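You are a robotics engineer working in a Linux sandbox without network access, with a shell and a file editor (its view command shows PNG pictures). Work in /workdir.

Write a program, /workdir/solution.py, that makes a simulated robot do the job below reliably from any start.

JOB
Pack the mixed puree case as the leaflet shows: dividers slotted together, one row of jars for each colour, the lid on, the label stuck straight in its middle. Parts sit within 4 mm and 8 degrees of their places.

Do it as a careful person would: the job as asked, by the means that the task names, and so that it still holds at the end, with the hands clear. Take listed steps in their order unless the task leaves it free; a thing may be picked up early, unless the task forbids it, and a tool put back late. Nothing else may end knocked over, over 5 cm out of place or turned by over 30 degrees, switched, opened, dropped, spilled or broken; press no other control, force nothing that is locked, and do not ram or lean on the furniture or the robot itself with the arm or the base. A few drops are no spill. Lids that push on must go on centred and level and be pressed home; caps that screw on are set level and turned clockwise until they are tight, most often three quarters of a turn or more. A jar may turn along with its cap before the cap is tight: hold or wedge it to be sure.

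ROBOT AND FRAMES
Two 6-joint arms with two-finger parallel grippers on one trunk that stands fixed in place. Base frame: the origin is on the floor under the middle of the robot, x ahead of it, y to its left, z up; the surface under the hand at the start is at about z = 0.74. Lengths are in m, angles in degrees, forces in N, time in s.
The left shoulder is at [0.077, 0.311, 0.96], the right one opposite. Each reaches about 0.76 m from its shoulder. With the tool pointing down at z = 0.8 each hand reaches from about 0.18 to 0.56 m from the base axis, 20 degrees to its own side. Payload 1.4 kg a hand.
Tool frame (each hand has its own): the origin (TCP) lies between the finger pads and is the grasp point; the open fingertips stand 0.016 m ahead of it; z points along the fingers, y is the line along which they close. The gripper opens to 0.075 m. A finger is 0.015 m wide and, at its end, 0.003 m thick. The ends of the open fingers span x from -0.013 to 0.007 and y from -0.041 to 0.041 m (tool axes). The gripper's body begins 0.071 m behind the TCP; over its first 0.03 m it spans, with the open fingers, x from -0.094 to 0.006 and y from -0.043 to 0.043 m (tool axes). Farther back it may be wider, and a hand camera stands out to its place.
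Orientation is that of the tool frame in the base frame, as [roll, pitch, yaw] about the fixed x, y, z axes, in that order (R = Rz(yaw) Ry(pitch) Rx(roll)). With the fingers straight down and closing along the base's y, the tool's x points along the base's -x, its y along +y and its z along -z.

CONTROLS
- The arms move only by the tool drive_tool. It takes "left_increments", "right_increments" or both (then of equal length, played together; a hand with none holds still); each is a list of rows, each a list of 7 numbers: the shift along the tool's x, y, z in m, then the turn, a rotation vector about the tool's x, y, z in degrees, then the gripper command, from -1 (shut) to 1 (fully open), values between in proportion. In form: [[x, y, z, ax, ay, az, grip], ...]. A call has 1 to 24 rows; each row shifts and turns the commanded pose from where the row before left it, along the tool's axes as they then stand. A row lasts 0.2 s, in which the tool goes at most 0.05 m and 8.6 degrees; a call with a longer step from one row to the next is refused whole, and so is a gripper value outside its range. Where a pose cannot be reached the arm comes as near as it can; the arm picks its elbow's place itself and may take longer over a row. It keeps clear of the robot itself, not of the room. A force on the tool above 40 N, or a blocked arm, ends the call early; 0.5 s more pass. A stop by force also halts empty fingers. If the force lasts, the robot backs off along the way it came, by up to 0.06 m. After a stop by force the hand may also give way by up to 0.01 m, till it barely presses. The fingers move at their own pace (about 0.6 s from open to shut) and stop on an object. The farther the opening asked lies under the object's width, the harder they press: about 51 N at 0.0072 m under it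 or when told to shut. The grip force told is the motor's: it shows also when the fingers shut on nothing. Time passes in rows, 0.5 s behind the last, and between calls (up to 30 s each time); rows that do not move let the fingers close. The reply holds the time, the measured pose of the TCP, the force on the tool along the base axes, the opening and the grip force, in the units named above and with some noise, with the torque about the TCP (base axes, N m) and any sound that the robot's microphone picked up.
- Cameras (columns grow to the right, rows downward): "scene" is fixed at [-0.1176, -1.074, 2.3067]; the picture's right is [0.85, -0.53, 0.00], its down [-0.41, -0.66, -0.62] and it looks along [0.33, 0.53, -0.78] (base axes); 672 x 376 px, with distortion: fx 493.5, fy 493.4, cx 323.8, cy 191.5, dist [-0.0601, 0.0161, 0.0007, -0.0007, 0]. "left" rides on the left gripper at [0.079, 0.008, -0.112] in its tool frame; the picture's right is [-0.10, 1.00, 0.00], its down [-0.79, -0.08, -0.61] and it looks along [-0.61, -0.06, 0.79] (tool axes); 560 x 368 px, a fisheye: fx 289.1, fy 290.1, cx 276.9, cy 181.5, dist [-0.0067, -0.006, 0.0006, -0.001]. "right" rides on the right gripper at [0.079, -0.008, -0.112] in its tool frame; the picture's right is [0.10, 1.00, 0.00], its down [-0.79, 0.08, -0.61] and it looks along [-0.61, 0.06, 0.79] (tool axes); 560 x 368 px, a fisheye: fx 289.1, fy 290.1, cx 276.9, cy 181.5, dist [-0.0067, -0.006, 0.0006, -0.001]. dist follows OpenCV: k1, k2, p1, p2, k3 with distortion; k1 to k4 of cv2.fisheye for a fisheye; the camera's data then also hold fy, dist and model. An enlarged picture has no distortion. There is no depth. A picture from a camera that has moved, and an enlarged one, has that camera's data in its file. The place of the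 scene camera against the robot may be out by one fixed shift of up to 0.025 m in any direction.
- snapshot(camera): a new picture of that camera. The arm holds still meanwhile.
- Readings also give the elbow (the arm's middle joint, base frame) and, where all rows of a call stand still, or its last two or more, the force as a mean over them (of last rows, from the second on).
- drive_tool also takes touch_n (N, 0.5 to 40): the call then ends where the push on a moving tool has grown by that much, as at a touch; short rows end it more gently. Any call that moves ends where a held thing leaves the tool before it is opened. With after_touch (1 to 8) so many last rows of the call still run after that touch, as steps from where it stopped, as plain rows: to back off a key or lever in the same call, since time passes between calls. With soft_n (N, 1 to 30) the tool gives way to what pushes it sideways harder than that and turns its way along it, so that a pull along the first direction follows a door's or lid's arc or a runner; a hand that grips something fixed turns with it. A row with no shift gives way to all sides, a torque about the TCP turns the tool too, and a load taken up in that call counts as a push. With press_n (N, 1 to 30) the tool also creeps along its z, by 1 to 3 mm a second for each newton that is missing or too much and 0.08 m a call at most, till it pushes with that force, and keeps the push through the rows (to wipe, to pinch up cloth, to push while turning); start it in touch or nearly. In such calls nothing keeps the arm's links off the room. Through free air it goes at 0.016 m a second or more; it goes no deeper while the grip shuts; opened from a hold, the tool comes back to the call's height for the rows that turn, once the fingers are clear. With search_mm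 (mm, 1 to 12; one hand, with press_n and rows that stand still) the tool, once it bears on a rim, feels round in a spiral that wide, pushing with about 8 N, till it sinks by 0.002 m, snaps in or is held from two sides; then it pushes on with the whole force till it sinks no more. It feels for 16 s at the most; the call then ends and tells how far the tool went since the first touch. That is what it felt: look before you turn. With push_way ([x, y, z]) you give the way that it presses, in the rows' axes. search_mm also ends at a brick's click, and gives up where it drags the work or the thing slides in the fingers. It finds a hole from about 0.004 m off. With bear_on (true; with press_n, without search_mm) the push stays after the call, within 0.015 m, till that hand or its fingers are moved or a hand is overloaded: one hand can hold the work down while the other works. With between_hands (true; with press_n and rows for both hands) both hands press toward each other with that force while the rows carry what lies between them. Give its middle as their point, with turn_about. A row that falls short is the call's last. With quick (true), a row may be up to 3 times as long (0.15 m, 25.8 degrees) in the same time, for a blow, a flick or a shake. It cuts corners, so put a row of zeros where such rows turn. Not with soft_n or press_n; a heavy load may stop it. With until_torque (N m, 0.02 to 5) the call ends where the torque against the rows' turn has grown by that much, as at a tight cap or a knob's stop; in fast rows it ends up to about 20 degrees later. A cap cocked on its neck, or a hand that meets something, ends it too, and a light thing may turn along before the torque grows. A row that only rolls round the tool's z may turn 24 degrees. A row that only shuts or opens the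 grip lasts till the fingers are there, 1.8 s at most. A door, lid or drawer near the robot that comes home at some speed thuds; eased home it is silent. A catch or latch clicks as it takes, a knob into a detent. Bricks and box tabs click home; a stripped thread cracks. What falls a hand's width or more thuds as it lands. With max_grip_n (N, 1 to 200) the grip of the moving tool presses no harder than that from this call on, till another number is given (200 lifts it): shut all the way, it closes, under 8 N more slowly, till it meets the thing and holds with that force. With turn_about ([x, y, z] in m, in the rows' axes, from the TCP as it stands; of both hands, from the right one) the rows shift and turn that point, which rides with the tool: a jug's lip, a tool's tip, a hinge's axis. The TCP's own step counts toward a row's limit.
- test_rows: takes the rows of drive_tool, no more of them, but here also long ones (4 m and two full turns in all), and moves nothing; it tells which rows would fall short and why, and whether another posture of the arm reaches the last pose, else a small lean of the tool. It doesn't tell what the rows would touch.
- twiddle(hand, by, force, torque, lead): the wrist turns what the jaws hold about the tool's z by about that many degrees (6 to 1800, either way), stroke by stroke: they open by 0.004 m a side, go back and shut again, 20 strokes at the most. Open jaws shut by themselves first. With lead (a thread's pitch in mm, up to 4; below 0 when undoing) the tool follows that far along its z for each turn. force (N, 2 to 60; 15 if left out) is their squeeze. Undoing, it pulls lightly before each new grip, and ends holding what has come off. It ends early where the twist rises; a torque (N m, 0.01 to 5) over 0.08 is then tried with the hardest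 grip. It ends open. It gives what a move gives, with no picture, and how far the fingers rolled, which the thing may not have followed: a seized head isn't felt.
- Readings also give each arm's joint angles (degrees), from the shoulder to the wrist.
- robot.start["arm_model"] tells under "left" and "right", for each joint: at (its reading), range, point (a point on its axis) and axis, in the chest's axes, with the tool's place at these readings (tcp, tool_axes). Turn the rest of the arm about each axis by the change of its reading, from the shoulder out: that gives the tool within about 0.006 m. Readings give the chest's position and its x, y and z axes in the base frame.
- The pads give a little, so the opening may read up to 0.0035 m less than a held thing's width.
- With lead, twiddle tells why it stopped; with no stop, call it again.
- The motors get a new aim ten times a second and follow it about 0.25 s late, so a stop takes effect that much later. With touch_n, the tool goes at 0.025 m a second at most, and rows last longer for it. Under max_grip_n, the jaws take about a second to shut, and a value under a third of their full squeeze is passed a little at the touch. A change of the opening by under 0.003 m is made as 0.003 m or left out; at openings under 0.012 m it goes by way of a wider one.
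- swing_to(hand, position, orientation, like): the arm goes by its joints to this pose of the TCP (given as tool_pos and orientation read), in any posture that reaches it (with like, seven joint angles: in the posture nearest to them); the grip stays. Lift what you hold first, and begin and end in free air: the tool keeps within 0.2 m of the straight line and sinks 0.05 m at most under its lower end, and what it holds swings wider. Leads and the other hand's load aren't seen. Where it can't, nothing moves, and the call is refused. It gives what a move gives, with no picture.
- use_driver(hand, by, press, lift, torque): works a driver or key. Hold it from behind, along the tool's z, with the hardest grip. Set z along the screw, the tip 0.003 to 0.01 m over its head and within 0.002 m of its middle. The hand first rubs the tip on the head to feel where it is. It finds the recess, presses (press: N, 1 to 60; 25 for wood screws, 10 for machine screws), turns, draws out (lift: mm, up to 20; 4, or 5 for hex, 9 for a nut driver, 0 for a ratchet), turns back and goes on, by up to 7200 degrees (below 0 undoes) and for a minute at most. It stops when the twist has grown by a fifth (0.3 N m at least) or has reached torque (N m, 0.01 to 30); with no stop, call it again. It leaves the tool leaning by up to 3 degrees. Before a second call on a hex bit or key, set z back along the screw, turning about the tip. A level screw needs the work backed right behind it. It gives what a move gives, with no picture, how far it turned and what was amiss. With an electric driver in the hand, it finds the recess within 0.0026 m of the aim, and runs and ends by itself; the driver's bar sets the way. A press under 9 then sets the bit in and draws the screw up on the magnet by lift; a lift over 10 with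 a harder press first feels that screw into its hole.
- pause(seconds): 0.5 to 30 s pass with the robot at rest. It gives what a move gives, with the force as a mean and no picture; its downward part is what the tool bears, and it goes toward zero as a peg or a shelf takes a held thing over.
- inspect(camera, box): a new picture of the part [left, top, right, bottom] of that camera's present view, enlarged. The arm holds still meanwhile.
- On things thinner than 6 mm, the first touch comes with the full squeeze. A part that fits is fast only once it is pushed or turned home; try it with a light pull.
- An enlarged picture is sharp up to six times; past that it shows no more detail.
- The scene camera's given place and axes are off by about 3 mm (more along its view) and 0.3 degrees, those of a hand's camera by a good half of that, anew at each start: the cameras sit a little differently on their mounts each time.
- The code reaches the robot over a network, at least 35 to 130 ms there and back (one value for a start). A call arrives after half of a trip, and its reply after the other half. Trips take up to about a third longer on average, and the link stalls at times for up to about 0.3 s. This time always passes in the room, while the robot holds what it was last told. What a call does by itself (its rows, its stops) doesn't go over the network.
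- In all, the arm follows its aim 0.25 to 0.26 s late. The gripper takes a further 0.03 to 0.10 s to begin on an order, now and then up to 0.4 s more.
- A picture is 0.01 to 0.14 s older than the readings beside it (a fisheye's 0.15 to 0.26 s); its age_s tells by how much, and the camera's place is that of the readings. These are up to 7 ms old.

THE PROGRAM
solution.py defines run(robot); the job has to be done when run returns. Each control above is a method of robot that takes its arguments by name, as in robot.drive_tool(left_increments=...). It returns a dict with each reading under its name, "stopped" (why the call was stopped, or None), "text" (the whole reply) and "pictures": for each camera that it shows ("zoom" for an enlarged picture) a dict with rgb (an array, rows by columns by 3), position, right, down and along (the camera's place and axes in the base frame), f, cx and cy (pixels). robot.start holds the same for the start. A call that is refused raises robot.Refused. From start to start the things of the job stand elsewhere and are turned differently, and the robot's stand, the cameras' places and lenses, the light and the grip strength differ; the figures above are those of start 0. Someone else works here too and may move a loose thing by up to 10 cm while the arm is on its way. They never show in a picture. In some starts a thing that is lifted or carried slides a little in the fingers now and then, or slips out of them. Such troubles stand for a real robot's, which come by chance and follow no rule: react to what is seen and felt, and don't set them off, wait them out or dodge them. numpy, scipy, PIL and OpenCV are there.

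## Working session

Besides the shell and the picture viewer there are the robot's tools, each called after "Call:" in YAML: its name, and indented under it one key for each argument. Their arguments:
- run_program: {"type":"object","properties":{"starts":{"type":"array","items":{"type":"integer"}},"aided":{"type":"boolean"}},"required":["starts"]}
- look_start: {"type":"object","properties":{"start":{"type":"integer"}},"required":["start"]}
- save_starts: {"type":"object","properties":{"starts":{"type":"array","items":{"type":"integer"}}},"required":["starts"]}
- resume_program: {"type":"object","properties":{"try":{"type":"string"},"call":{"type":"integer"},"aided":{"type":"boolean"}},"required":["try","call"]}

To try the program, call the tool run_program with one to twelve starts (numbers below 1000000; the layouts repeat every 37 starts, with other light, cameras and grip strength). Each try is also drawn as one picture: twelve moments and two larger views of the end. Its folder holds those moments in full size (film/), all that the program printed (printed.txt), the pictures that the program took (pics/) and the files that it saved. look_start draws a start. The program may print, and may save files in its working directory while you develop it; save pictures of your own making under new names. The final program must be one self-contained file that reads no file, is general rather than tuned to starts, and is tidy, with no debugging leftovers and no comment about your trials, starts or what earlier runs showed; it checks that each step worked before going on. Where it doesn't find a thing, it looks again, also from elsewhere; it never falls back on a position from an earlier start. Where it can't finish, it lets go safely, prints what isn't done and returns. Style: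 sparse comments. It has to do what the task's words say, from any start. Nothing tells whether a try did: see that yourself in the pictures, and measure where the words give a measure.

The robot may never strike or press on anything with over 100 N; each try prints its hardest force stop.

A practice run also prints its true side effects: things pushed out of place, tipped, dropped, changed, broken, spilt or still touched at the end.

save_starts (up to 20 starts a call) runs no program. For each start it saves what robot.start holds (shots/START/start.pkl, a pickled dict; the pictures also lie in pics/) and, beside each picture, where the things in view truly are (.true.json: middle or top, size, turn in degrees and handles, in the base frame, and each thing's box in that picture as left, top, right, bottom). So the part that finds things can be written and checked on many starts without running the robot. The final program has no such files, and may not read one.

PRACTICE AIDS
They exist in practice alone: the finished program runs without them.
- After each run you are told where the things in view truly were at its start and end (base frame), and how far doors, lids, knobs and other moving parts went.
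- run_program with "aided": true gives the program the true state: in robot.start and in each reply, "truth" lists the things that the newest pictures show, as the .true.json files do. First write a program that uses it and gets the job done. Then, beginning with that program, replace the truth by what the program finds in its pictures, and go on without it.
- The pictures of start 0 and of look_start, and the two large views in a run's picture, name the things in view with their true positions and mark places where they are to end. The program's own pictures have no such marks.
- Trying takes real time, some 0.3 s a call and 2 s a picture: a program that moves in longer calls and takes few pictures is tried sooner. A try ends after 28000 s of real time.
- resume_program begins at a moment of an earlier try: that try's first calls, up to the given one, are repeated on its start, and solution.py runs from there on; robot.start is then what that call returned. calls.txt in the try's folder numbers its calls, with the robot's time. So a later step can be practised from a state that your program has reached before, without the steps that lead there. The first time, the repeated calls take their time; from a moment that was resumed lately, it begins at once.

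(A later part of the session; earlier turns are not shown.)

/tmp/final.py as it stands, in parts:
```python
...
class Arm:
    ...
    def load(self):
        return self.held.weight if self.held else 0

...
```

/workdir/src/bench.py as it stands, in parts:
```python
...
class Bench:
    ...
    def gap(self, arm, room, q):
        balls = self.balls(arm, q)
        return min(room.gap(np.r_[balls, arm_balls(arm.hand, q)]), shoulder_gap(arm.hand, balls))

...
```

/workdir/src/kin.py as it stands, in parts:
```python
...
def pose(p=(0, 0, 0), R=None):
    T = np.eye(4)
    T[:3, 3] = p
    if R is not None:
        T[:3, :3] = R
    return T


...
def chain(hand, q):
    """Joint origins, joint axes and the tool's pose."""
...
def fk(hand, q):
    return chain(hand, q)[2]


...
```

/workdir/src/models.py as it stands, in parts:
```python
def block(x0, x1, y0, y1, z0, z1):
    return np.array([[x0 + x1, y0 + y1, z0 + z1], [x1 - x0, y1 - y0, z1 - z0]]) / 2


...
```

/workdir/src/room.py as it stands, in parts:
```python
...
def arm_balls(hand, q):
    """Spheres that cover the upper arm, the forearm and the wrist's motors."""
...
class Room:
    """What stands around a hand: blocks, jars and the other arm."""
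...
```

```bash
cd /workdir; sed -n 1,142p src/shift.py; sed -n '/finally:/,$p' src/shift.py
```

```text
WALL_JAWS = .016
STANDARDS = (7, .11, 1.9), (99, .075, 50)


def wall_grips():
    """The hand's poses on the top of the case's walls."""
    c = Case
    places = [(x, (c.B + c.OUTER[1]) / 2, 0) for x in (0, -c.PITCH, c.PITCH, -.09, .09)]
    places += [((c.A + c.OUTER[0]) / 2, y, np.pi / 2) for y in (0, -c.PITCH / 2, c.PITCH / 2, -.06, .06)]
    for (x, y, heading), F, back, tilt in product(places, (pose(), HALF_TURN), (0, np.pi), D([16, 5, 28, 40])):
        yield F @ pose([x, y, c.H - .013], aim(heading + back, tilt)) @ inv(TIP)


class Shifting(Labelling):
    """Slides the case a little where the hands can't do all the work at its place."""

    def imagine(self, case, gone=()):
        """A copy of what is known, with the case at another pose and some things gone from the table."""
        trial = copy(self)
        trial.cal, trial.packed = copy(self.cal), dict(self.packed)
        trial.standing = [thing for thing in self.standing if thing not in gone]
        trial.cal.x, trial.cal.P = self.cal.x.copy(), self.cal.P.copy()
        trial.cal.put('case', case)
        return trial

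    def loaded(self):
        return sum(thing.weight for thing in self.packed) > .4

    def can_pick(self, jar, gone=()):
        P = self.where(jar)[:3, 3]
        return any(any(self.holds(arm, self.room(arm, [jar, *gone], True), P, WIDE_JAWS + .004))
                   for arm in self.arms.values())

    def shadowed(self, case, spare=0.):
        """The jars that the case would keep the hands from, at a pose or that much nearer to them."""
        jars = []
        for jar in self.standing:
            way = (self.where(jar) - case)[:3, 3]
            if isinstance(jar, Jar) and np.linalg.norm(way) < .3:
                trial = self.imagine(shifted(case, spare * way / np.linalg.norm(way)))
                trial.margin += 5 * spare
                if not trial.can_pick(jar) and self.can_pick(jar, [self.case, *self.packed]):
                    jars.append(jar)
        return jars

    def workable(self, case, lid_holds, margin, strain, gone=()):
        """Whether all that is left to do can be done with the case at that pose."""
        trial, arm = self.imagine(case, self.jars), self.right
        trial.margin = margin
        if arm.held is self.lid:
            if not trial.lid_put(lid_paths(arm.in_hand), trial.room(arm, alone=True), strain):
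                return False
        elif not any(trial.lid_plans(lid_holds, strain)):
            return False
        trial.standing = [thing for thing in self.standing if thing not in gone]
        for strip in self.strips:
            if strip in self.rack.strips and not trial.plan_strip(strip):
                return False
            if arm.held is strip and not trial.strip_seats(strip, inv(arm.in_hand)):
                return False
            trial.packed[strip] = self.seat(strip)
        trial = trial.imagine(case, self.jars)
        for colour in Jar.HUES:
            jars = [jar for jar in self.jars if jar.colour == colour and jar not in self.packed]
            trial.packed.update(zip(jars, self.open_cells(colour)))
            for jar in jars:
                cell = trial.packed.pop(jar)
                if not any(trial.puts(cell)):
                    return False
                trial.packed[jar] = cell
        return any(trial.label_plans(raised(case, Case.H + Lid.WALL)))

    def in_the_way(self, case):
        """The things that the case would meet on its way to a pose."""
        stages = [between(self.where(self.case), case, s) for s in (.25, .5, .75, 1)]
        balls = np.concatenate([carry(T, outline_balls(Case.solids)) for T in stages])
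        met = []
        for thing in self.standing:
            T = self.where(thing)
            if isinstance(thing, Jar):
                if np.hypot(*(balls[:, :2] - T[:2, 3]).T).min() < .04:
                    met.append(thing)
            elif thing is not self.case:
                if (abs(apply(inv(T), balls[:, :3])[:, :2]) < thing.GROUND).all(1).any():
                    met.append(thing)
        return met

    def plan_shift(self, budget, *demands):
        """The nearest pose of the case that suits, the jars in its way, and a hand's grip to slide it by."""
        C, turns = self.where(self.case), [0] if self.loaded() else range(-24, 25, 8)
        steps = np.array([0, .015, .03, .044, .06, .08, .1, .125, .15, .18])
        moves = [(np.hypot(dx, dy) / .04 + 1.5 * (np.hypot(dx, dy) > .045) + abs(turn) / 25, dx, dy, turn) for turn in turns
                 for dx in np.r_[steps, -steps[1:]] for dy in (0, .03, -.03, .06, -.06, .1, -.1)]
        best, deadline = (budget, None), time.process_time() + 90
        for cost, dx, dy, turn in sorted(moves)[1:]:
            if cost > best[0] or time.process_time() > deadline:
                break
            T = pose(C[:3, 3] + [dx, dy, 0], rz(D(turn)) @ C[:3, :3])
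            met = self.in_the_way(T)
            if cost + len(met) < best[0] and all(isinstance(thing, Jar) for thing in met) and self.workable(T, *demands, met):
                met += [jar for jar in self.shadowed(T, .012) if jar not in met]
                if cost + len(met) < best[0] and self.plan_slide(T, met) and all(self.plan_clear(jar, T) for jar in met):
                    best = cost + len(met), (T, met)
        return best[1]

    def plan_slide(self, case, gone=()):
        """A free hand and its grip on a wall for sliding the case to a pose."""
        C, load, plans = self.where(self.case), sum(thing.weight for thing in self.packed), []
        way = (inv(C) @ case)[:3, 3]
        for arm in self.arms.values():
            rooms = [trial.room(arm, gone, True) for trial in (self, self.imagine(case))]
            for G in wall_grips() if not arm.held else ():
                if all(self.reaches(arm, T @ G, .04) and self.fits(arm, room, T @ G, WALL_JAWS, .001)
                       for T, room in zip((C, case), rooms)):
                    lever = abs(np.cross(way, G[:3, 3])[2]) / (np.linalg.norm(way) + .001)
                    plans.append(((.3 + load) * lever / .03 + .2 / min(arm.solve(T @ G)[1] for T in (C, case)), arm, G))
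        return self.choose(plans) if plans else None

    def plan_clear(self, jar, case):
        """A way to stand a jar where the case won't meet it: hand, tilt, heading, spot and heading there."""
        picks, later = self.picks(jar), self.imagine(case)
        clear = {tuple(P) for P in later.free_spots(jar)}
        spots = [P for P in self.free_spots(jar) if picks and tuple(P) in clear]
        for P in sorted(spots, key=lambda P: np.linalg.norm(P - self.where(jar)[:3, 3]) + 4 * max(reach(P) - .45, 0)):
            there = self.picks(jar, P)
            ways = [(picks[key][0] + there[key][0], key) for key in picks if key in there and not key[0].held]
            if ways and later.picks(jar, P):
                key = min(ways, key=lambda way: way[0])[1]
                return *key, picks[key][1], P, there[key][1]
        return None

    def clear_jar(self, jar, case):
        plan = self.plan_clear(jar, case)
        if plan is None:
            raise Trouble(f'there is nowhere to put the {jar.name}')
        arm, tilt, heading, *there = plan
        LOG('clear', jar.name, there[0] * 1e3)
        self.lift_jar(arm, jar, heading, tilt)
        self.stand_jar(arm, jar, *there)

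        finally:
            arm.bias, arm.friction = learnt
            arm.relax()
            arm.fingers(WALL_JAWS, rows=3)
            self.stand(self.case, arm.tool() @ inv(G))
        arm.line(raised(arm.tool(), .05), .008)
        arm.fingers(.075)
        self.circle(arm, self.case, [(0, 33, .26), (25, 28, .22)])
        self.park(arm)

    def unblock(self):
        """Move a jar aside that keeps the hands from all jars of the next colour."""
        jars = [jar for jar in self.jars if jar in self.standing]
        due = [jar for jar in jars if jar.colour == jars[0].colour]
        if not any(map(self.can_pick, due)):
            for jar, other in product(due, jars[len(due):]):
                if self.can_pick(jar, [other]) and self.can_pick(other):
                    return self.clear_jar(other, self.where(self.case))

    def arrange(self):
        """See to it that the case stands where the hands can finish it."""
        holds = self.lid_holds() if self.lid in self.standing else []
        for _ in range(4):
            case = self.where(self.case)
            standards, self.arranged = STANDARDS[self.arranged:], True
            for budget, margin, strain in standards:
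                if self.workable(case, holds, .07, 1.1 * strain) and not self.shadowed(case, .002):
                    return
                if plan := self.plan_shift(budget, holds, margin, strain):
                    break
            else:
                return
            case, jars = plan
            for jar in jars:
                self.clear_jar(jar, case)
            self.slide_case(case)
```

```bash
cd /workdir/tools; cat t_body3.py | head -30; cat > t_body4.py <<'E'
from t_label import *
import glob,re
TR=block(-.3, .05, -.1, .1, 0, 1.6), block(-.3, .164, -.46, .46, 0, .86)
room=Room([(pose(),s) for s in TR],[],[])
S=pickle.load(open('/workdir/runs/079_start128/state_934.pkl','rb'))
q=S['arms']['right']['q'];print(np.degrees(q).round(1))
B=arm_balls('right',q);print(np.c_[B,[room.gap(b[None]) for b in B]].round(3));print(chain('right',q)[0].round(3),fk('right',q)[:3,3])
# closest approach in all logged moves
rows=[]
for d in sorted(glob.glob('/workdir/runs/0[67]*_start*')):
    try:M=pickle.load(open(d+'/log.pkl','rb'))['moves']
    except Exception: continue
    best={}
    for m in M:
        if m['n']<2: continue
        B=arm_balls(m['hand'],m['q'])
        if B[:,0].min()>.2 or abs(B[:,1]).min()>.5: continue
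        g=[room.gap(b[None]) for b in B if b[0]<.26]
        i=np.argmin(g);b=[b for b in B if b[0]<.26][i]
        if g[i]<.035 and g[i]<best.get(m['hand'],(9,))[0]: best[m['hand']]=(g[i],b,m['k'])
    for h,(g,b,k) in best.items(): rows.append((round(g,3),d.split('/')[-1],h,k,b.round(3)))
for r in sorted(rows,key=lambda r:r[0])[:25]:print(*r)
E
python t_body4.py
```

```text
from t_body import *
plate=Room([(pose(),TRUNK[1])],[],[])
HB=[balls(*x) for x in hit];FB=[balls(*x) for x in free]
HB=[B for B in HB if plate.gap(B,0)>9e-3 or (plate.gap(B,0)>-.009 and Room([(pose(),TRUNK[0])],[],[]).gap(B,0)<plate.gap(B,0))]
col=Room([(pose(),TRUNK[0])],[],[])
for B in HB:
    d=col.distances(B[:,:3])-B[:,3];i=np.argmin(d);print('hit',i-len(B),B[i],round(d[i]*1e3),round(plate.gap(B,0)*1e3))
rows=[]
for B in FB:
    d=col.distances(B[:,:3])-B[:,3];i=np.argmin(d);rows.append((d[i],i-len(B),B[i]))
for d,i,b in sorted(rows,key=lambda r:r[0])[:14]: print('free',i,b,round(d*1e3))
[-33.9  33.9 141.3  72.3 143.1 -98.9]
[[ 0.107 -0.332  1.015  0.044  0.111]
 [ 0.138 -0.352  1.07   0.044  0.166]
 [ 0.168 -0.373  1.124  0.044  0.22 ]
 [ 0.199 -0.393  1.179  0.044  0.277]
 [ 0.252 -0.429  1.139  0.044  0.249]
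 [ 0.255 -0.431  1.097  0.044  0.209]
 [ 0.258 -0.433  1.054  0.044  0.171]
 [ 0.261 -0.435  1.011  0.044  0.135]
 [ 0.264 -0.437  0.968  0.044  0.103]
 [ 0.267 -0.439  0.925  0.044  0.078]
 [ 0.22  -0.407  0.879  0.035  0.024]
 [ 0.231 -0.415  0.847  0.035  0.032]
 [ 0.252 -0.429  0.884  0.035  0.056]]
[[ 0.06  -0.3    0.96 ]
 [ 0.077 -0.311  0.96 ]
 [ 0.199 -0.393  1.179]
 [ 0.266 -0.438  0.94 ]
 [ 0.209 -0.4    0.912]
 [ 0.209 -0.4    0.912]] [ 0.25  -0.236  0.88 ]
-0.006 064_start91 left 191 [0.081 0.122 1.17  0.044]
-0.001 072_start36 right 40 [ 0.192 -0.114  0.893  0.044]
0.001 075_start65 right 139 [ 0.094 -0.11   1.193  0.044]
0.002 064_start89 right 154 [ 0.208 -0.052  0.873  0.044]
0.002 068_start98 left 190 [0.095 0.106 1.156 0.044]
0.003 066_start61 left 143 [0.095 0.112 1.161 0.044]
0.004 063_start24 left 147 [0.098 0.102 1.152 0.044]
0.006 062_start79 right 157 [ 0.21  -0.075  0.879  0.044]
0.006 079_start126 right 151 [ 0.212 -0.052  0.874  0.044]
0.007 073_start36 right 159 [ 0.176 -0.071  0.91   0.044]
0.008 068_start116 right 176 [ 0.171 -0.091  0.912  0.044]
0.008 073_start20 right 85 [ 0.099 -0.117  1.182  0.044]
0.009 079_start135 left 156 [0.102 0.108 1.156 0.044]
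0.011 063_start23 right 178 [ 0.235 -0.405  0.786  0.035]
0.012 066_start115 right 172 [ 0.103 -0.118  1.099  0.044]
0.013 079_start127 right 157 [ 0.18  -0.123  0.915  0.044]
0.014 068_start97 right 139 [ 0.239 -0.408  0.789  0.035]
0.015 066_start63 right 131 [ 0.109 -0.109  1.156  0.044]
0.015 079_start137 right 138 [ 0.108 -0.114  1.16   0.044]
0.016 068_start100 right 130 [ 0.109 -0.111  1.157  0.044]
0.017 075_start70 right 157 [ 0.216 -0.444  0.859  0.035]
0.019 063_start20 right 143 [ 0.19  -0.073  0.917  0.044]
0.019 064_start60 right 157 [ 0.246 -0.403  0.794  0.035]
0.02 066_start113 right 140 [0.179 0.016 0.922 0.044]
0.02 075_start70 left 169 [0.113 0.111 1.161 0.044]
```

```bash
cd /workdir; ls; wc -l src/*.py; cat src/room.py
```

```text
calib.pkl
final_069.py
layouts
pairs.pkl
pics
runs
shots
solution.py
src
start0
tools
   232 src/arm.py
   456 src/bench.py
    71 src/dbg.py
    57 src/find.py
     5 src/head.py
   190 src/jars.py
    98 src/job.py
   108 src/kin.py
   212 src/label.py
   224 src/lid.py
   268 src/models.py
   172 src/right.py
    96 src/room.py
   205 src/shift.py
   128 src/shot.py
    65 src/stray.py
   156 src/strips.py
   113 src/track.py
    32 src/view.py
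    87 src/world.py
    30 src/x0.py
    81 src/x1.py
    34 src/x2.py
     0 src/x3.py
    22 src/x4.py
    11 src/x5.py
    39 src/x6.py
    40 src/xb.py
    24 src/xh.py
    32 src/xk.py
    11 src/xl.py
    37 src/xm.py
    26 src/xp.py
    29 src/xq.py
    11 src/xr.py
    44 src/xs.py
    42 src/xt.py
    27 src/xu.py
    42 src/xv.py
     7 src/xw.py
  3564 total


@lru_cache(None)
def hand_balls(hand, millimetres):
    """Spheres (x, y, z, radius) that cover the hand at an opening, in the tool's frame."""
    levels, backs, thicks = np.array(FINGER[::-1]).T
    balls = []
    for z in (.016, .012, .007, .002, -.003, -.009, -.016, -.024, -.033, -.043, -.053, -.063):
        back, thick = np.interp(z, levels, backs), np.interp(z, levels, thicks)
        for s in np.linspace(0, 1, 3 + int(-back / .012)):
            balls += [[.006 + s * (back - .006), side * (millimetres / 2000 + y), z, 0]
                      for side in (1, -1) for y in (0, thick * (1 - .4 * s))]
    balls += product(np.linspace(-.086, -.002, 7), np.linspace(-.038, .038, 7), (-.077, -.095), [.008])
    balls += [[x, .008 * SIDE[hand], z, r] for x, z, r in ((.079, -.112, .02), (.088, -.124, .022), (.06, -.13, .018),
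                                                          (.04, -.135, .018), (.02, -.135, .018))]
    return np.array(balls + [[-.044, 0, -.125, .04], [-.044, 0, -.166, .04]])


def outline_balls(solids):
    """Points on the edges of some blocks."""
    points = []
    for centre, half in solids:
        for axis in range(3):
            line = np.linspace(-1, 1, int(half[axis] / .006) + 2)
            points += [centre + half * np.roll([s, u, v], axis) for s in line for u in (1, -1) for v in (1, -1)]
    return np.c_[points, np.zeros(len(points))]


def carry(T, balls):
    return np.c_[apply(T, balls[:, :3]), balls[:, 3]]


def thinned(balls):
    return balls[(np.arange(len(balls)) % 3 == 0) | (balls[:, 3] > .01)]


def arm_balls(hand, q):
    """Spheres that cover the upper arm, the forearm and the wrist's motors."""
    (_, shoulder, elbow, wrist, cross, _), axes, _ = chain(hand, q)
    along = rz(q[0]) @ ry(q[1] + q[2] - np.pi / 2)[:, 0]
    limbs = [np.linspace(shoulder, elbow, 5)[1:], np.linspace(wrist - .2 * along, wrist + .015 * along, 6)]
    motors = [cross + .035 * axes[4], cross + .07 * axes[4], (wrist + cross) / 2 + .045 * axes[4]]
    return np.r_[np.c_[np.concatenate(limbs), [.044] * 10], np.c_[motors, [.035] * 3]]


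def ball_gap(A, B):
    return (cdist(A[:, :3], B[:, :3]) - A[:, 3:] - B[:, 3]).min()


def in_view(camera, P, balls):
    """Which points lie in a hand camera's picture and behind none of the balls."""
    Q, B = apply(inv(camera), P), apply(inv(camera), balls[:, :3])
    Q, far = Q / np.linalg.norm(Q, axis=1, keepdims=True), np.linalg.norm(B, axis=1)
    hidden = (Q @ B.T / far > np.cos((balls[:, 3] + .006) / far))[:, (far > .07) & (B[:, 2] > .02)].any(1)
    return (abs(Q[:, :2]) < np.outer(np.sinc(np.arccos(Q[:, 2]) / np.pi), [.9, .6])).all(1) & ~hidden


def shoulder_gap(hand, balls):
    return (np.hypot(balls[:, 0] - .06, balls[:, 1] - .3 * SIDE[hand]) - balls[:, 3]).min() - .09


class Room:
    """What stands around a hand: blocks, jars and the other arm."""

    def __init__(self, blocks, jars, balls):
        self.turns = np.array([T[:3, :3] for T, _ in blocks])
        self.centres = np.array([apply(T, solid[0]) for T, solid in blocks])
        self.halves = np.array([solid[1] for _, solid in blocks])
        self.jars, self.balls = np.reshape(jars, (-1, 3)), np.reshape(balls, (-1, 4))

    def distances(self, P):
        """From each point to the nearest block or jar."""
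        d = abs((P - self.centres[:, None]) @ self.turns) - self.halves[:, None]
        near = (np.linalg.norm(np.maximum(d, 0), axis=2) + np.minimum(d.max(2), 0)).min(0)
        low = P[:, 2] < .9
        d = P[low] - self.jars[:, None]
        for radius, height in ((.0255, .052), (.022, .068)) if d.size else ():
            out, up = np.hypot(d[..., 0], d[..., 1]) - radius, d[..., 2] - height
            d_jars = np.hypot(np.maximum(out, 0), np.maximum(up, 0)) + np.minimum(np.maximum(out, up), 0)
            near[low] = np.minimum(near[low], d_jars.min(0))
        return near

    def gap(self, balls, floor=TABLE):
        gap = (np.minimum(self.distances(balls[:, :3]), balls[:, 2] - floor) - balls[:, 3]).min()
        return min(gap, ball_gap(thinned(balls), self.balls) - .018) if len(self.balls) else gap

    def hides(self, eye, P):
        """Which points lie behind a block or a jar."""
        rays = (eye - P) / np.linalg.norm(eye - P, axis=1, keepdims=True)
        Q = P + np.arange(.008, .16, .006)[:, None, None] * rays
        return (self.distances(Q.reshape(-1, 3)) < .002).reshape(-1, len(P)).any(0)

    def shows(self, eye, P):
        """Whether the other arm leaves the view of a point open."""
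        ray = np.c_[np.linspace(eye, P, 12)[:-2], np.linspace(.01, .025, 10)]
        return not len(self.balls) or ball_gap(ray, self.balls[self.balls[:, 3] > 0]) > 0
```

```bash
cd /workdir; cat src/lid.py
```

```text
LID_DEEP, DIPS = .017, D([12, 18, 24, 30, 36, 42])
IN_GRIP = np.diag([.004, .004, .004, .09, .05, .05]) ** 2


def on_skirt(hinge, turn, roll, dip=0., half=Lid.H / 2):
    """The hand's pose with the skirt's lower edge on its lower finger, dipped about that edge."""
    return hinge @ pose(R=ry(dip) @ rz(turn)) @ pose([LID_DEEP, 0, half], pinch(0, 0, roll)) @ pose([.003, 0, -.016])


def lid_grips():
    """Places on the skirt's lower edge (x points inward) with the hand's turn and roll there."""
    lid, body = Room([(pose(), Lid.solids[0])], [], []), hand_balls('right', 40)
    for k, (a, b) in enumerate([(Lid.B, Lid.A), (Lid.A, Lid.B)] * 2):
        places = np.linspace(.02 - b, b - .02, 2 * int(b / .03))
        for along, turn, roll in product(places, D(range(-45, 46, 15)), D([90, -90])):
            grip = pose(R=rz((k + 1) * np.pi / 2)) @ pose([-a, along, -Lid.H]), turn, roll
            if lid.gap(carry(on_skirt(*grip), body[body[:, 3] > 0]), -1) > .008:
                yield grip


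def lid_jaws(dip):
    """The opening at which both fingers touch the level lid."""
    return (Lid.H + LID_DEEP * np.sin(dip)) / np.cos(dip)


def backed(T, by, up=0.):
    return shifted(T, [*-by * T[:2, 2] / np.hypot(*T[:2, 2]), up])


def lid_path(in_hand, turn, slope):
    """The hand's poses in the case's frame: beside it, over it, dipped, hooked, let down and drawn away."""
    corner = np.sign(inv(in_hand)[:2, 3])
    far = pose([*-corner * [Lid.A - Lid.WALL, Lid.B - Lid.WALL], -Lid.H])
    lean = rotmat(slope * np.r_[corner[::-1] * [Lid.A, -Lid.B], 0] / np.hypot(Lid.A, Lid.B))
    poses = [turn @ pose([*-corner * np.add(Case.OUTER, out), Case.H + height], lean) @ inv(in_hand @ far)
             for height, out in ((.025, -.03), (.012, .005), (-.016, .005), (-.016, -.002), (-.025, -.002))]
    return np.array(poses + [backed(poses[-1], .035, .004)])


def lid_paths(in_hand):
    return [(turn, slope, lid_path(in_hand, turn, slope)) for slope in D([9, 11, 13, 16]) for turn in (pose(), HALF_TURN)]


class Closing(Jars):
    """Takes the lid by its edge, hooks the far corner on the case and lets it down."""

    def lid_put(self, paths, room, limit=99):
        """The easiest way to put the lid on: strain (about 1 if the joints are at ease), turn and slope."""
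        arm, C, ways = self.right, self.where(self.case), []
        for turn, slope, path in paths:
            if self.reaches(arm, C @ path[4]):
                ease = [min(space / .14, (D(66) / (abs(q[4] - np.pi / 2) + .01)) ** 4)
                        for q, space in map(arm.solve, C @ path)]
                ways.append((1 / max(min(*ease, D(11) / slope), .001) + slope, turn, slope, path))
        for strain, turn, slope, path in sorted(ways, key=lambda way: way[0]):
            if strain < limit and all(self.allows(arm, room, T, .036, .001) for T in C @ path[::-1]):
                return strain, turn, slope
        return None

    def lid_approach(self, grip, dip):
        """The hand's poses: above and beside the skirt, level with it, round it."""
        L = self.where(self.lid)
        T, inward = L @ on_skirt(*grip, dip, lid_jaws(dip) / 2), (L @ grip[0])[:3, 0]
        return [shifted(T, [0, 0, up] - back * inward) for back, up in ((.03, .05), (.028, .002), (0, 0))]

    def lid_lift(self, grip, dip, slope):
        """The hand's poses that raise the lid's edge until the lid lies flat between the fingers."""
        poses = []
        for s in np.linspace(0, 1, 4):
            hinge = grip[0] @ pose([.16 * (1 - np.cos(s * slope)), 0, .16 * np.sin(s * slope)])
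            G = on_skirt(hinge, *grip[1:], dip + s * (slope - dip), lid_jaws((1 - s) * dip) / 2)
            poses.append(self.where(self.lid) @ G)
        return poses + [raised(poses[-1], .05 + .1 * slope)]

    def lid_pick(self, room, grip):
        """The least dips of the hand for taking the lid by a grip and for carrying it off, or None."""
        for dip in DIPS:
            if all(self.allows(self.right, room, T, lid_jaws(dip) + .012, .002) for T in self.lid_approach(grip, dip)[::-1]):
                for slope in DIPS:
                    if all(self.allows(self.right, room, T, .04, .002) for T in self.lid_lift(grip, dip, slope)):
                        return dip, slope
                return None
        return None

    def lid_holds(self):
        """The grips that the lid allows where it lies, with their paths to the case."""
        room = self.room(self.right, [self.lid, self.case, *self.strips, *self.jars], True)
        return [(grip, lid_paths(inv(on_skirt(*grip)))) for grip in lid_grips() if self.lid_pick(room, grip)]

    def lid_plans(self, holds, limit=99):
        """The ways to bring the lid: strain, grip and dips. A steep and skew pinch may turn the lid."""
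        room = self.room(self.right, [self.lid], True)
        for grip, paths in holds:
            put = self.lid_put(paths, room, limit)
            dips = put and self.lid_pick(room, grip)
            if dips and (strain := max(put[0], sin(dips[0]) * sin(abs(grip[1])) / .13) + sum(dips) / 6) < limit:
                yield strain, grip, *dips

    def fetch_lid(self):
        arm = self.right
        self.park(self.left)
        arm.fingers(.075)
        self.stand(self.lid, self.where(self.lid), .002 if self.lid in self.standing else .01)
        self.circle(arm, self.lid, [(20, 30, .28), (0, 40, .24)])
        plans = list(self.lid_plans(self.lid_holds())) or list(self.tight().lid_plans(self.tight().lid_holds()))
        if not plans:
            raise Trouble('there is no way to take the lid to the case')
        LOG('note', 'strain', min(plan[0] for plan in plans))
        self.lift_lid(*self.choose(plans))

    def lift_lid(self, grip, dip, slope):
        arm = self.right
        LOG('note', 'lid plan', self.where(self.lid) @ grip[0], np.degrees([*grip[1:], dip, slope]))
        arm.fingers(lid_jaws(dip) + .012)
        self.travel(arm, self.lid_approach(grip, dip)[0])
        self.last_look(arm, self.lid, .4)
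        _, beside, T = self.lid_approach(grip, dip)
        arm.line(beside, .008)
        arm.settle(beside, .0015)
        arm.line(T, .004)
        arm.settle(T, .0015)
        try:
            if arm.fingers(0, 9, 5) < .022:
                raise Trouble('the fingers missed the lid')
        except Trouble:
            arm.fingers(lid_jaws(dip) + .012, rows=3)
            arm.line(beside, .008)
            raise
        LOG('pinched', arm.opening, lid_jaws(dip))
        path = self.lid_lift(grip, dip, slope)
        arm.held, arm.in_hand, arm.came = self.lid, inv(on_skirt(*grip)), [beside] + path
        self.standing.remove(self.lid)
        for k in range(4):
            try:
                arm.through(path[1:-1] if k == 0 else path[-2:-1], .006)
                arm.fingers(0, 25, 3)
                return arm.line(path[-1], .01)
            except Trouble:
                if not arm.held:
                    arm.line(backed(arm.tool(), .035), .006)
                    self.stand(self.lid, self.where(self.lid), .01)
                    raise
        raise Trouble('the lid does not stay in the fingers')

    def put_lid(self):
        arm, eye = self.right, self.left
        way = self.tight().lid_put(lid_paths(arm.in_hand), self.room(arm, alone=True))
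        if not way:
            raise Trouble('the lid does not reach the case')

        def goal(k):
            return self.where(self.case) @ lid_path(arm.in_hand, *way[1:])[k]
        corner = -np.sign(inv(arm.in_hand)[:3, 3]) * [Lid.A, Lid.B, 0]
        rise = .04 * self.reaches(arm, goal(0), .04)
        self.stand_by(eye, self.case, (0, 0, .12), (.32, 0, 42), lambda: [raised(goal(0), rise), goal(1), goal(4)])
        self.travel(arm, raised(goal(0), rise))
        shot = self.picture(eye)
        if not self.watch(arm, shot, self.lid, IN_GRIP) and self.troubles < 3:
            raise Trouble('the lid is not seen in the hand')
        rim = Case()
        rim.enough = 14
        if not self.check(shot, rim, .5, self.cover(arm)) and not self.troubles:
            raise Trouble('the case is not seen under the lid')
        try:
            arm.through([goal(0), goal(1)], .008)
            self.watch(arm, self.picture(eye), self.lid, IN_GRIP / 9)
            arm.settle(goal(1), .002, apply(arm.in_hand, corner))
            if np.linalg.norm(arm.miss(goal(1), apply(arm.in_hand, corner))[0]) > .01:
                raise Trouble('the lid is held back on its way')
            for k in (2, 3, 4):
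                arm.line(goal(k), .003)
                LOG('lid', k, arm.miss(goal(k), apply(arm.in_hand, corner))[0] * 1e3, arm.miss(goal(k))[0] * 1e3)
            self.let_go(arm, .036)
        finally:
            if not arm.held:
                self.lid.z = self.lid.level = TABLE + Case.H + Lid.WALL
                self.stand(self.lid, self.where(self.case), .003)
                self.lid_on = True
        arm.line(goal(5), .005)
        self.park(eye)
        self.withdraw(arm)

    def lid_corners(self):
        """Places near the corners of the lid, as it lies on the case."""
        arm = self.right
        arm.fingers(.075)
        for turn in (0, 30, -30):
            shot = self.look(arm, self.where(self.lid)[:3, 3], .28, turn, 25)
            spread = np.diag([.005, .005, .009, .06, .05, .03]) ** 2
            fit = fit_thing(shot, self.lid, inv(shot.camera()) @ raised(self.where(self.lid), .006), spread)
            LOG('lid on', fit)
            if fit and fit['share'] > .7:
                L = shot.camera() @ fit['T']
                self.stand(self.lid, L, .003)
                return apply(L, [[x, y, 0] for x in (-.1, .1) for y in (-.07, .07)])
            self.spot(self.lid, [shot])
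        raise Trouble('the lid is not seen on the case')

    def seat_lid(self):
        """Work the lid down where it rides high, then press it home."""
        self.park(self.left)
        for _ in range(5):
            corners = self.lid_corners()
            middle, heights = corners.mean(0), corners[:, 2] - self.lid.z
            LOG('corners', heights * 1e3, (middle - self.where(self.case)[:3, 3])[:2] * 1e3)
            if heights.max() < .004:
                self.press([middle], .014)
                self.closed = self.lid_corners()[:, 2].max() < self.lid.z + .003
                if self.closed:
                    return
            else:
                high = corners[heights > heights.max() - .005].mean(0)
                drag = (self.where(self.case)[:3, 3] - middle + .14 * (high - middle)) * [1, 1, 0]
                self.press([(high + middle) / 2], .007, unit(drag) * min(np.linalg.norm(drag) + .002, .05))
        raise Trouble('the lid does not go home')

    def close_case(self):
        if not self.lid_on:
            if not self.right.held:
                self.fetch_lid()
            self.put_lid()
        self.seat_lid()
```

```bash
cd /workdir; cat src/shift.py src/job.py
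```

```text
WALL_JAWS = .016
STANDARDS = (7, .11, 1.9), (99, .075, 50)


def wall_grips():
    """The hand's poses on the top of the case's walls."""
    c = Case
    places = [(x, (c.B + c.OUTER[1]) / 2, 0) for x in (0, -c.PITCH, c.PITCH, -.09, .09)]
    places += [((c.A + c.OUTER[0]) / 2, y, np.pi / 2) for y in (0, -c.PITCH / 2, c.PITCH / 2, -.06, .06)]
    for (x, y, heading), F, back, tilt in product(places, (pose(), HALF_TURN), (0, np.pi), D([16, 5, 28, 40])):
        yield F @ pose([x, y, c.H - .013], aim(heading + back, tilt)) @ inv(TIP)


class Shifting(Labelling):
    """Slides the case a little where the hands can't do all the work at its place."""

    def imagine(self, case, gone=()):
        """A copy of what is known, with the case at another pose and some things gone from the table."""
        trial = copy(self)
        trial.cal, trial.packed = copy(self.cal), dict(self.packed)
        trial.standing = [thing for thing in self.standing if thing not in gone]
        trial.cal.x, trial.cal.P = self.cal.x.copy(), self.cal.P.copy()
        trial.cal.put('case', case)
        return trial

    def loaded(self):
        return sum(thing.weight for thing in self.packed) > .4

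    def can_pick(self, jar, gone=()):
        P = self.where(jar)[:3, 3]
        return any(any(self.holds(arm, self.room(arm, [jar, *gone], True), P, WIDE_JAWS + .004))
                   for arm in self.arms.values())

    def shadowed(self, case, spare=0.):
        """The jars that the case would keep the hands from, at a pose or that much nearer to them."""
        jars = []
        for jar in self.standing:
            way = (self.where(jar) - case)[:3, 3]
            if isinstance(jar, Jar) and np.linalg.norm(way) < .3:
                trial = self.imagine(shifted(case, spare * way / np.linalg.norm(way)))
                trial.margin += 5 * spare
                if not trial.can_pick(jar) and self.can_pick(jar, [self.case, *self.packed]):
                    jars.append(jar)
        return jars

    def workable(self, case, lid_holds, margin, strain, gone=()):
        """Whether all that is left to do can be done with the case at that pose."""
        trial, arm = self.imagine(case, self.jars), self.right
        trial.margin = margin
        if arm.held is self.lid:
            if not trial.lid_put(lid_paths(arm.in_hand), trial.room(arm, alone=True), strain):
                return False
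        elif not any(trial.lid_plans(lid_holds, strain)):
            return False
        trial.standing = [thing for thing in self.standing if thing not in gone]
        for strip in self.strips:
            if strip in self.rack.strips and not trial.plan_strip(strip):
                return False
            if arm.held is strip and not trial.strip_seats(strip, inv(arm.in_hand)):
                return False
            trial.packed[strip] = self.seat(strip)
        trial = trial.imagine(case, self.jars)
        for colour in Jar.HUES:
            jars = [jar for jar in self.jars if jar.colour == colour and jar not in self.packed]
            trial.packed.update(zip(jars, self.open_cells(colour)))
            for jar in jars:
                cell = trial.packed.pop(jar)
                if not any(trial.puts(cell)):
                    return False
                trial.packed[jar] = cell
        return any(trial.label_plans(raised(case, Case.H + Lid.WALL)))

    def in_the_way(self, case):
        """The things that the case would meet on its way to a pose."""
        stages = [between(self.where(self.case), case, s) for s in (.25, .5, .75, 1)]
        balls = np.concatenate([carry(T, outline_balls(Case.solids)) for T in stages])
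        met = []
        for thing in self.standing:
            T = self.where(thing)
            if isinstance(thing, Jar):
                if np.hypot(*(balls[:, :2] - T[:2, 3]).T).min() < .04:
                    met.append(thing)
            elif thing is not self.case:
                if (abs(apply(inv(T), balls[:, :3])[:, :2]) < thing.GROUND).all(1).any():
                    met.append(thing)
        return met

    def plan_shift(self, budget, *demands):
        """The nearest pose of the case that suits, the jars in its way, and a hand's grip to slide it by."""
        C, turns = self.where(self.case), [0] if self.loaded() else range(-24, 25, 8)
        steps = np.array([0, .015, .03, .044, .06, .08, .1, .125, .15, .18])
        moves = [(np.hypot(dx, dy) / .04 + 1.5 * (np.hypot(dx, dy) > .045) + abs(turn) / 25, dx, dy, turn) for turn in turns
                 for dx in np.r_[steps, -steps[1:]] for dy in (0, .03, -.03, .06, -.06, .1, -.1)]
        best, deadline = (budget, None), time.process_time() + 90
        for cost, dx, dy, turn in sorted(moves)[1:]:
            if cost > best[0] or time.process_time() > deadline:
                break
            T = pose(C[:3, 3] + [dx, dy, 0], rz(D(turn)) @ C[:3, :3])
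            met = self.in_the_way(T)
            if cost + len(met) < best[0] and all(isinstance(thing, Jar) for thing in met) and self.workable(T, *demands, met):
                met += [jar for jar in self.shadowed(T, .012) if jar not in met]
                if cost + len(met) < best[0] and self.plan_slide(T, met) and all(self.plan_clear(jar, T) for jar in met):
                    best = cost + len(met), (T, met)
        return best[1]

    def plan_slide(self, case, gone=()):
        """A free hand and its grip on a wall for sliding the case to a pose."""
        C, load, plans = self.where(self.case), sum(thing.weight for thing in self.packed), []
        way = (inv(C) @ case)[:3, 3]
        for arm in self.arms.values():
            rooms = [trial.room(arm, gone, True) for trial in (self, self.imagine(case))]
            for G in wall_grips() if not arm.held else ():
                if all(self.reaches(arm, T @ G, .04) and self.fits(arm, room, T @ G, WALL_JAWS, .001)
                       for T, room in zip((C, case), rooms)):
                    lever = abs(np.cross(way, G[:3, 3])[2]) / (np.linalg.norm(way) + .001)
                    plans.append(((.3 + load) * lever / .03 + .2 / min(arm.solve(T @ G)[1] for T in (C, case)), arm, G))
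        return self.choose(plans) if plans else None

    def plan_clear(self, jar, case):
        """A way to stand a jar where the case won't meet it: hand, tilt, heading, spot and heading there."""
        picks, later = self.picks(jar), self.imagine(case)
        clear = {tuple(P) for P in later.free_spots(jar)}
        spots = [P for P in self.free_spots(jar) if picks and tuple(P) in clear]
        for P in sorted(spots, key=lambda P: np.linalg.norm(P - self.where(jar)[:3, 3]) + 4 * max(reach(P) - .45, 0)):
            there = self.picks(jar, P)
            ways = [(picks[key][0] + there[key][0], key) for key in picks if key in there and not key[0].held]
            if ways and later.picks(jar, P):
                key = min(ways, key=lambda way: way[0])[1]
                return *key, picks[key][1], P, there[key][1]
        return None

    def clear_jar(self, jar, case):
        plan = self.plan_clear(jar, case)
        if plan is None:
            raise Trouble(f'there is nowhere to put the {jar.name}')
        arm, tilt, heading, *there = plan
        LOG('clear', jar.name, there[0] * 1e3)
        self.lift_jar(arm, jar, heading, tilt)
        self.stand_jar(arm, jar, *there)

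    def slide_case(self, case):
        plan = self.plan_slide(case)
        if plan is None:
            raise Trouble('there is no way to slide the case')
        arm, G = plan
        self.park(arm.partner)
        self.cal.loosen('case')
        self.circle(arm, self.case, [(0, 33, .24)])
        C = self.where(self.case)
        LOG('note', 'slide', arm.hand, C, case, G)
        arm.fingers(WALL_JAWS)
        self.travel(arm, raised(C @ G, .04))
        C = self.last_look(arm, self.case, .35)
        arm.line(C @ G, .006)
        arm.settle(C @ G, .0015)
        learnt = arm.bias.copy(), arm.friction.copy()
        try:
            if not .001 < arm.fingers(0, 40, 4) < .012:
                raise Trouble('the fingers missed the wall of the case')
            lead = np.zeros(3)
            for _ in range(7):
                arm.line(shifted(case @ G, lead), .004)
                short = arm.miss(case @ G)[0] * [1, 1, 0]
                LOG('slid', arm.opening, short * 1e3, lead * 1e3)
                if np.linalg.norm(short) < .003 or short @ lead < 0:
                    break
                lead += short * min(1, .012 / np.linalg.norm(short))
        finally:
            arm.bias, arm.friction = learnt
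            arm.relax()
            arm.fingers(WALL_JAWS, rows=3)
            self.stand(self.case, arm.tool() @ inv(G))
        arm.line(raised(arm.tool(), .05), .008)
        arm.fingers(.075)
        self.circle(arm, self.case, [(0, 33, .26), (25, 28, .22)])
        self.park(arm)

    def unblock(self):
        """Move a jar aside that keeps the hands from all jars of the next colour."""
        jars = [jar for jar in self.jars if jar in self.standing]
        due = [jar for jar in jars if jar.colour == jars[0].colour]
        if not any(map(self.can_pick, due)):
            for jar, other in product(due, jars[len(due):]):
                if self.can_pick(jar, [other]) and self.can_pick(other):
                    return self.clear_jar(other, self.where(self.case))

    def arrange(self):
        """See to it that the case stands where the hands can finish it."""
        holds = self.lid_holds() if self.lid in self.standing else []
        for _ in range(4):
            case = self.where(self.case)
            standards, self.arranged = STANDARDS[self.arranged:], True
            for budget, margin, strain in standards:
                if self.workable(case, holds, .07, 1.1 * strain) and not self.shadowed(case, .002):
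                    return
                if plan := self.plan_shift(budget, holds, margin, strain):
                    break
            else:
                return
            case, jars = plan
            for jar in jars:
                self.clear_jar(jar, case)
            self.slide_case(case)


class Job(Righting):
    def get_clear(self):
        for arm in sorted(self.arms.values(), key=lambda arm: arm.tool()[2, 3], reverse=self.troubles % 3 < 2):
            self.withdraw(arm)
            self.park(arm)

    def look_again(self):
        free = [arm for arm in (self.right, self.left) if not arm.held]
        close, wide = [], []
        for arm in free:
            arm.fingers(.075)
            self.cal.loosen('case', .004, .03)
            close += self.circle(arm, self.case, [(0, 33, .26), (20, 25, .24)])
            if len(free) == 2:
                wide += self.tour(arm, WIDE + MORE[:2] if self.troubles < 3 else WIDE + MORE)
            self.park(arm)
        if wide:
            self.count_cells(close)
            self.count_jars(close + wide)
            self.find_strays(close + wide)

    def take_stock(self):
        """Look at whatever is unknown or may have changed, and make room for the work."""
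        if self.troubles:
            self.get_clear()
        if self.lid_on:
            return
        if self.surveyed:
            self.look_again()
        else:
            self.survey()
        busy = self.left.held or self.right.held
        if not (self.strays or busy and self.troubles in (3, 5)):
            self.arrange()
        if not (self.strays or busy):
            self.unblock()

    def undone(self):
        parts = [thing.name for thing in self.strips + self.jars if thing not in self.packed]
        return parts + ['lid'] * (not self.closed) + ['label'] * (not self.stuck)

    def next_step(self):
        if any(isinstance(arm.held, Jar) for arm in self.arms.values()):
            return self.unload_jar
        if self.strays and not self.right.held:
            return self.right_jar
        if any(strip not in self.packed for strip in self.strips):
            return self.pack_strip
        if any(jar not in self.packed for jar in self.jars):
            return self.pack_jar
        return self.stick_label if self.closed else self.close_case

    def attempt(self, step):
        """Run a step; gives what went wrong, if anything."""
        try:
            step()
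        except (RuntimeError, ValueError, LookupError, TypeError, cv2.error, self.robot.Refused) as why:
            LOG('note', 'trouble', str(why) if isinstance(why, Trouble) else traceback.format_exc())
            return str(why) or 'an unforeseen fault'
        return None

    def work(self):
        """Take the steps in their order; after trouble, take stock and go on. Gives the reason for giving up."""
        why, fewest = not self.surveyed, 99
        for _ in range(90):
            LOG('state', self)
            why = why and self.attempt(self.take_stock) or self.attempt(self.next_step())
            if self.stuck:
                return None
            if why:
                self.troubles += 1
            elif len(self.undone()) < fewest:
                self.troubles, self.tried, fewest = 0, [], len(self.undone())
            if self.troubles > 6:
                return why
        return 'the work does not get on'

    def finish(self):
        """Set down what is held, and take both hands away."""
        for troubles in range(3):
            self.troubles = troubles
            self.attempt(self.get_clear)
            for arm in self.arms.values():
                if arm.held:
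                    self.attempt(lambda: self.put_back(arm))
            if not (self.attempt(self.get_clear) or self.left.held or self.right.held):
                return


def run(robot):
    job = Job(robot)
    LOG('job', job)
    why = job.work()
    job.finish()
    if why:
        print(f'Not done: {", ".join(job.undone())}. Gave up because {why}.')
```

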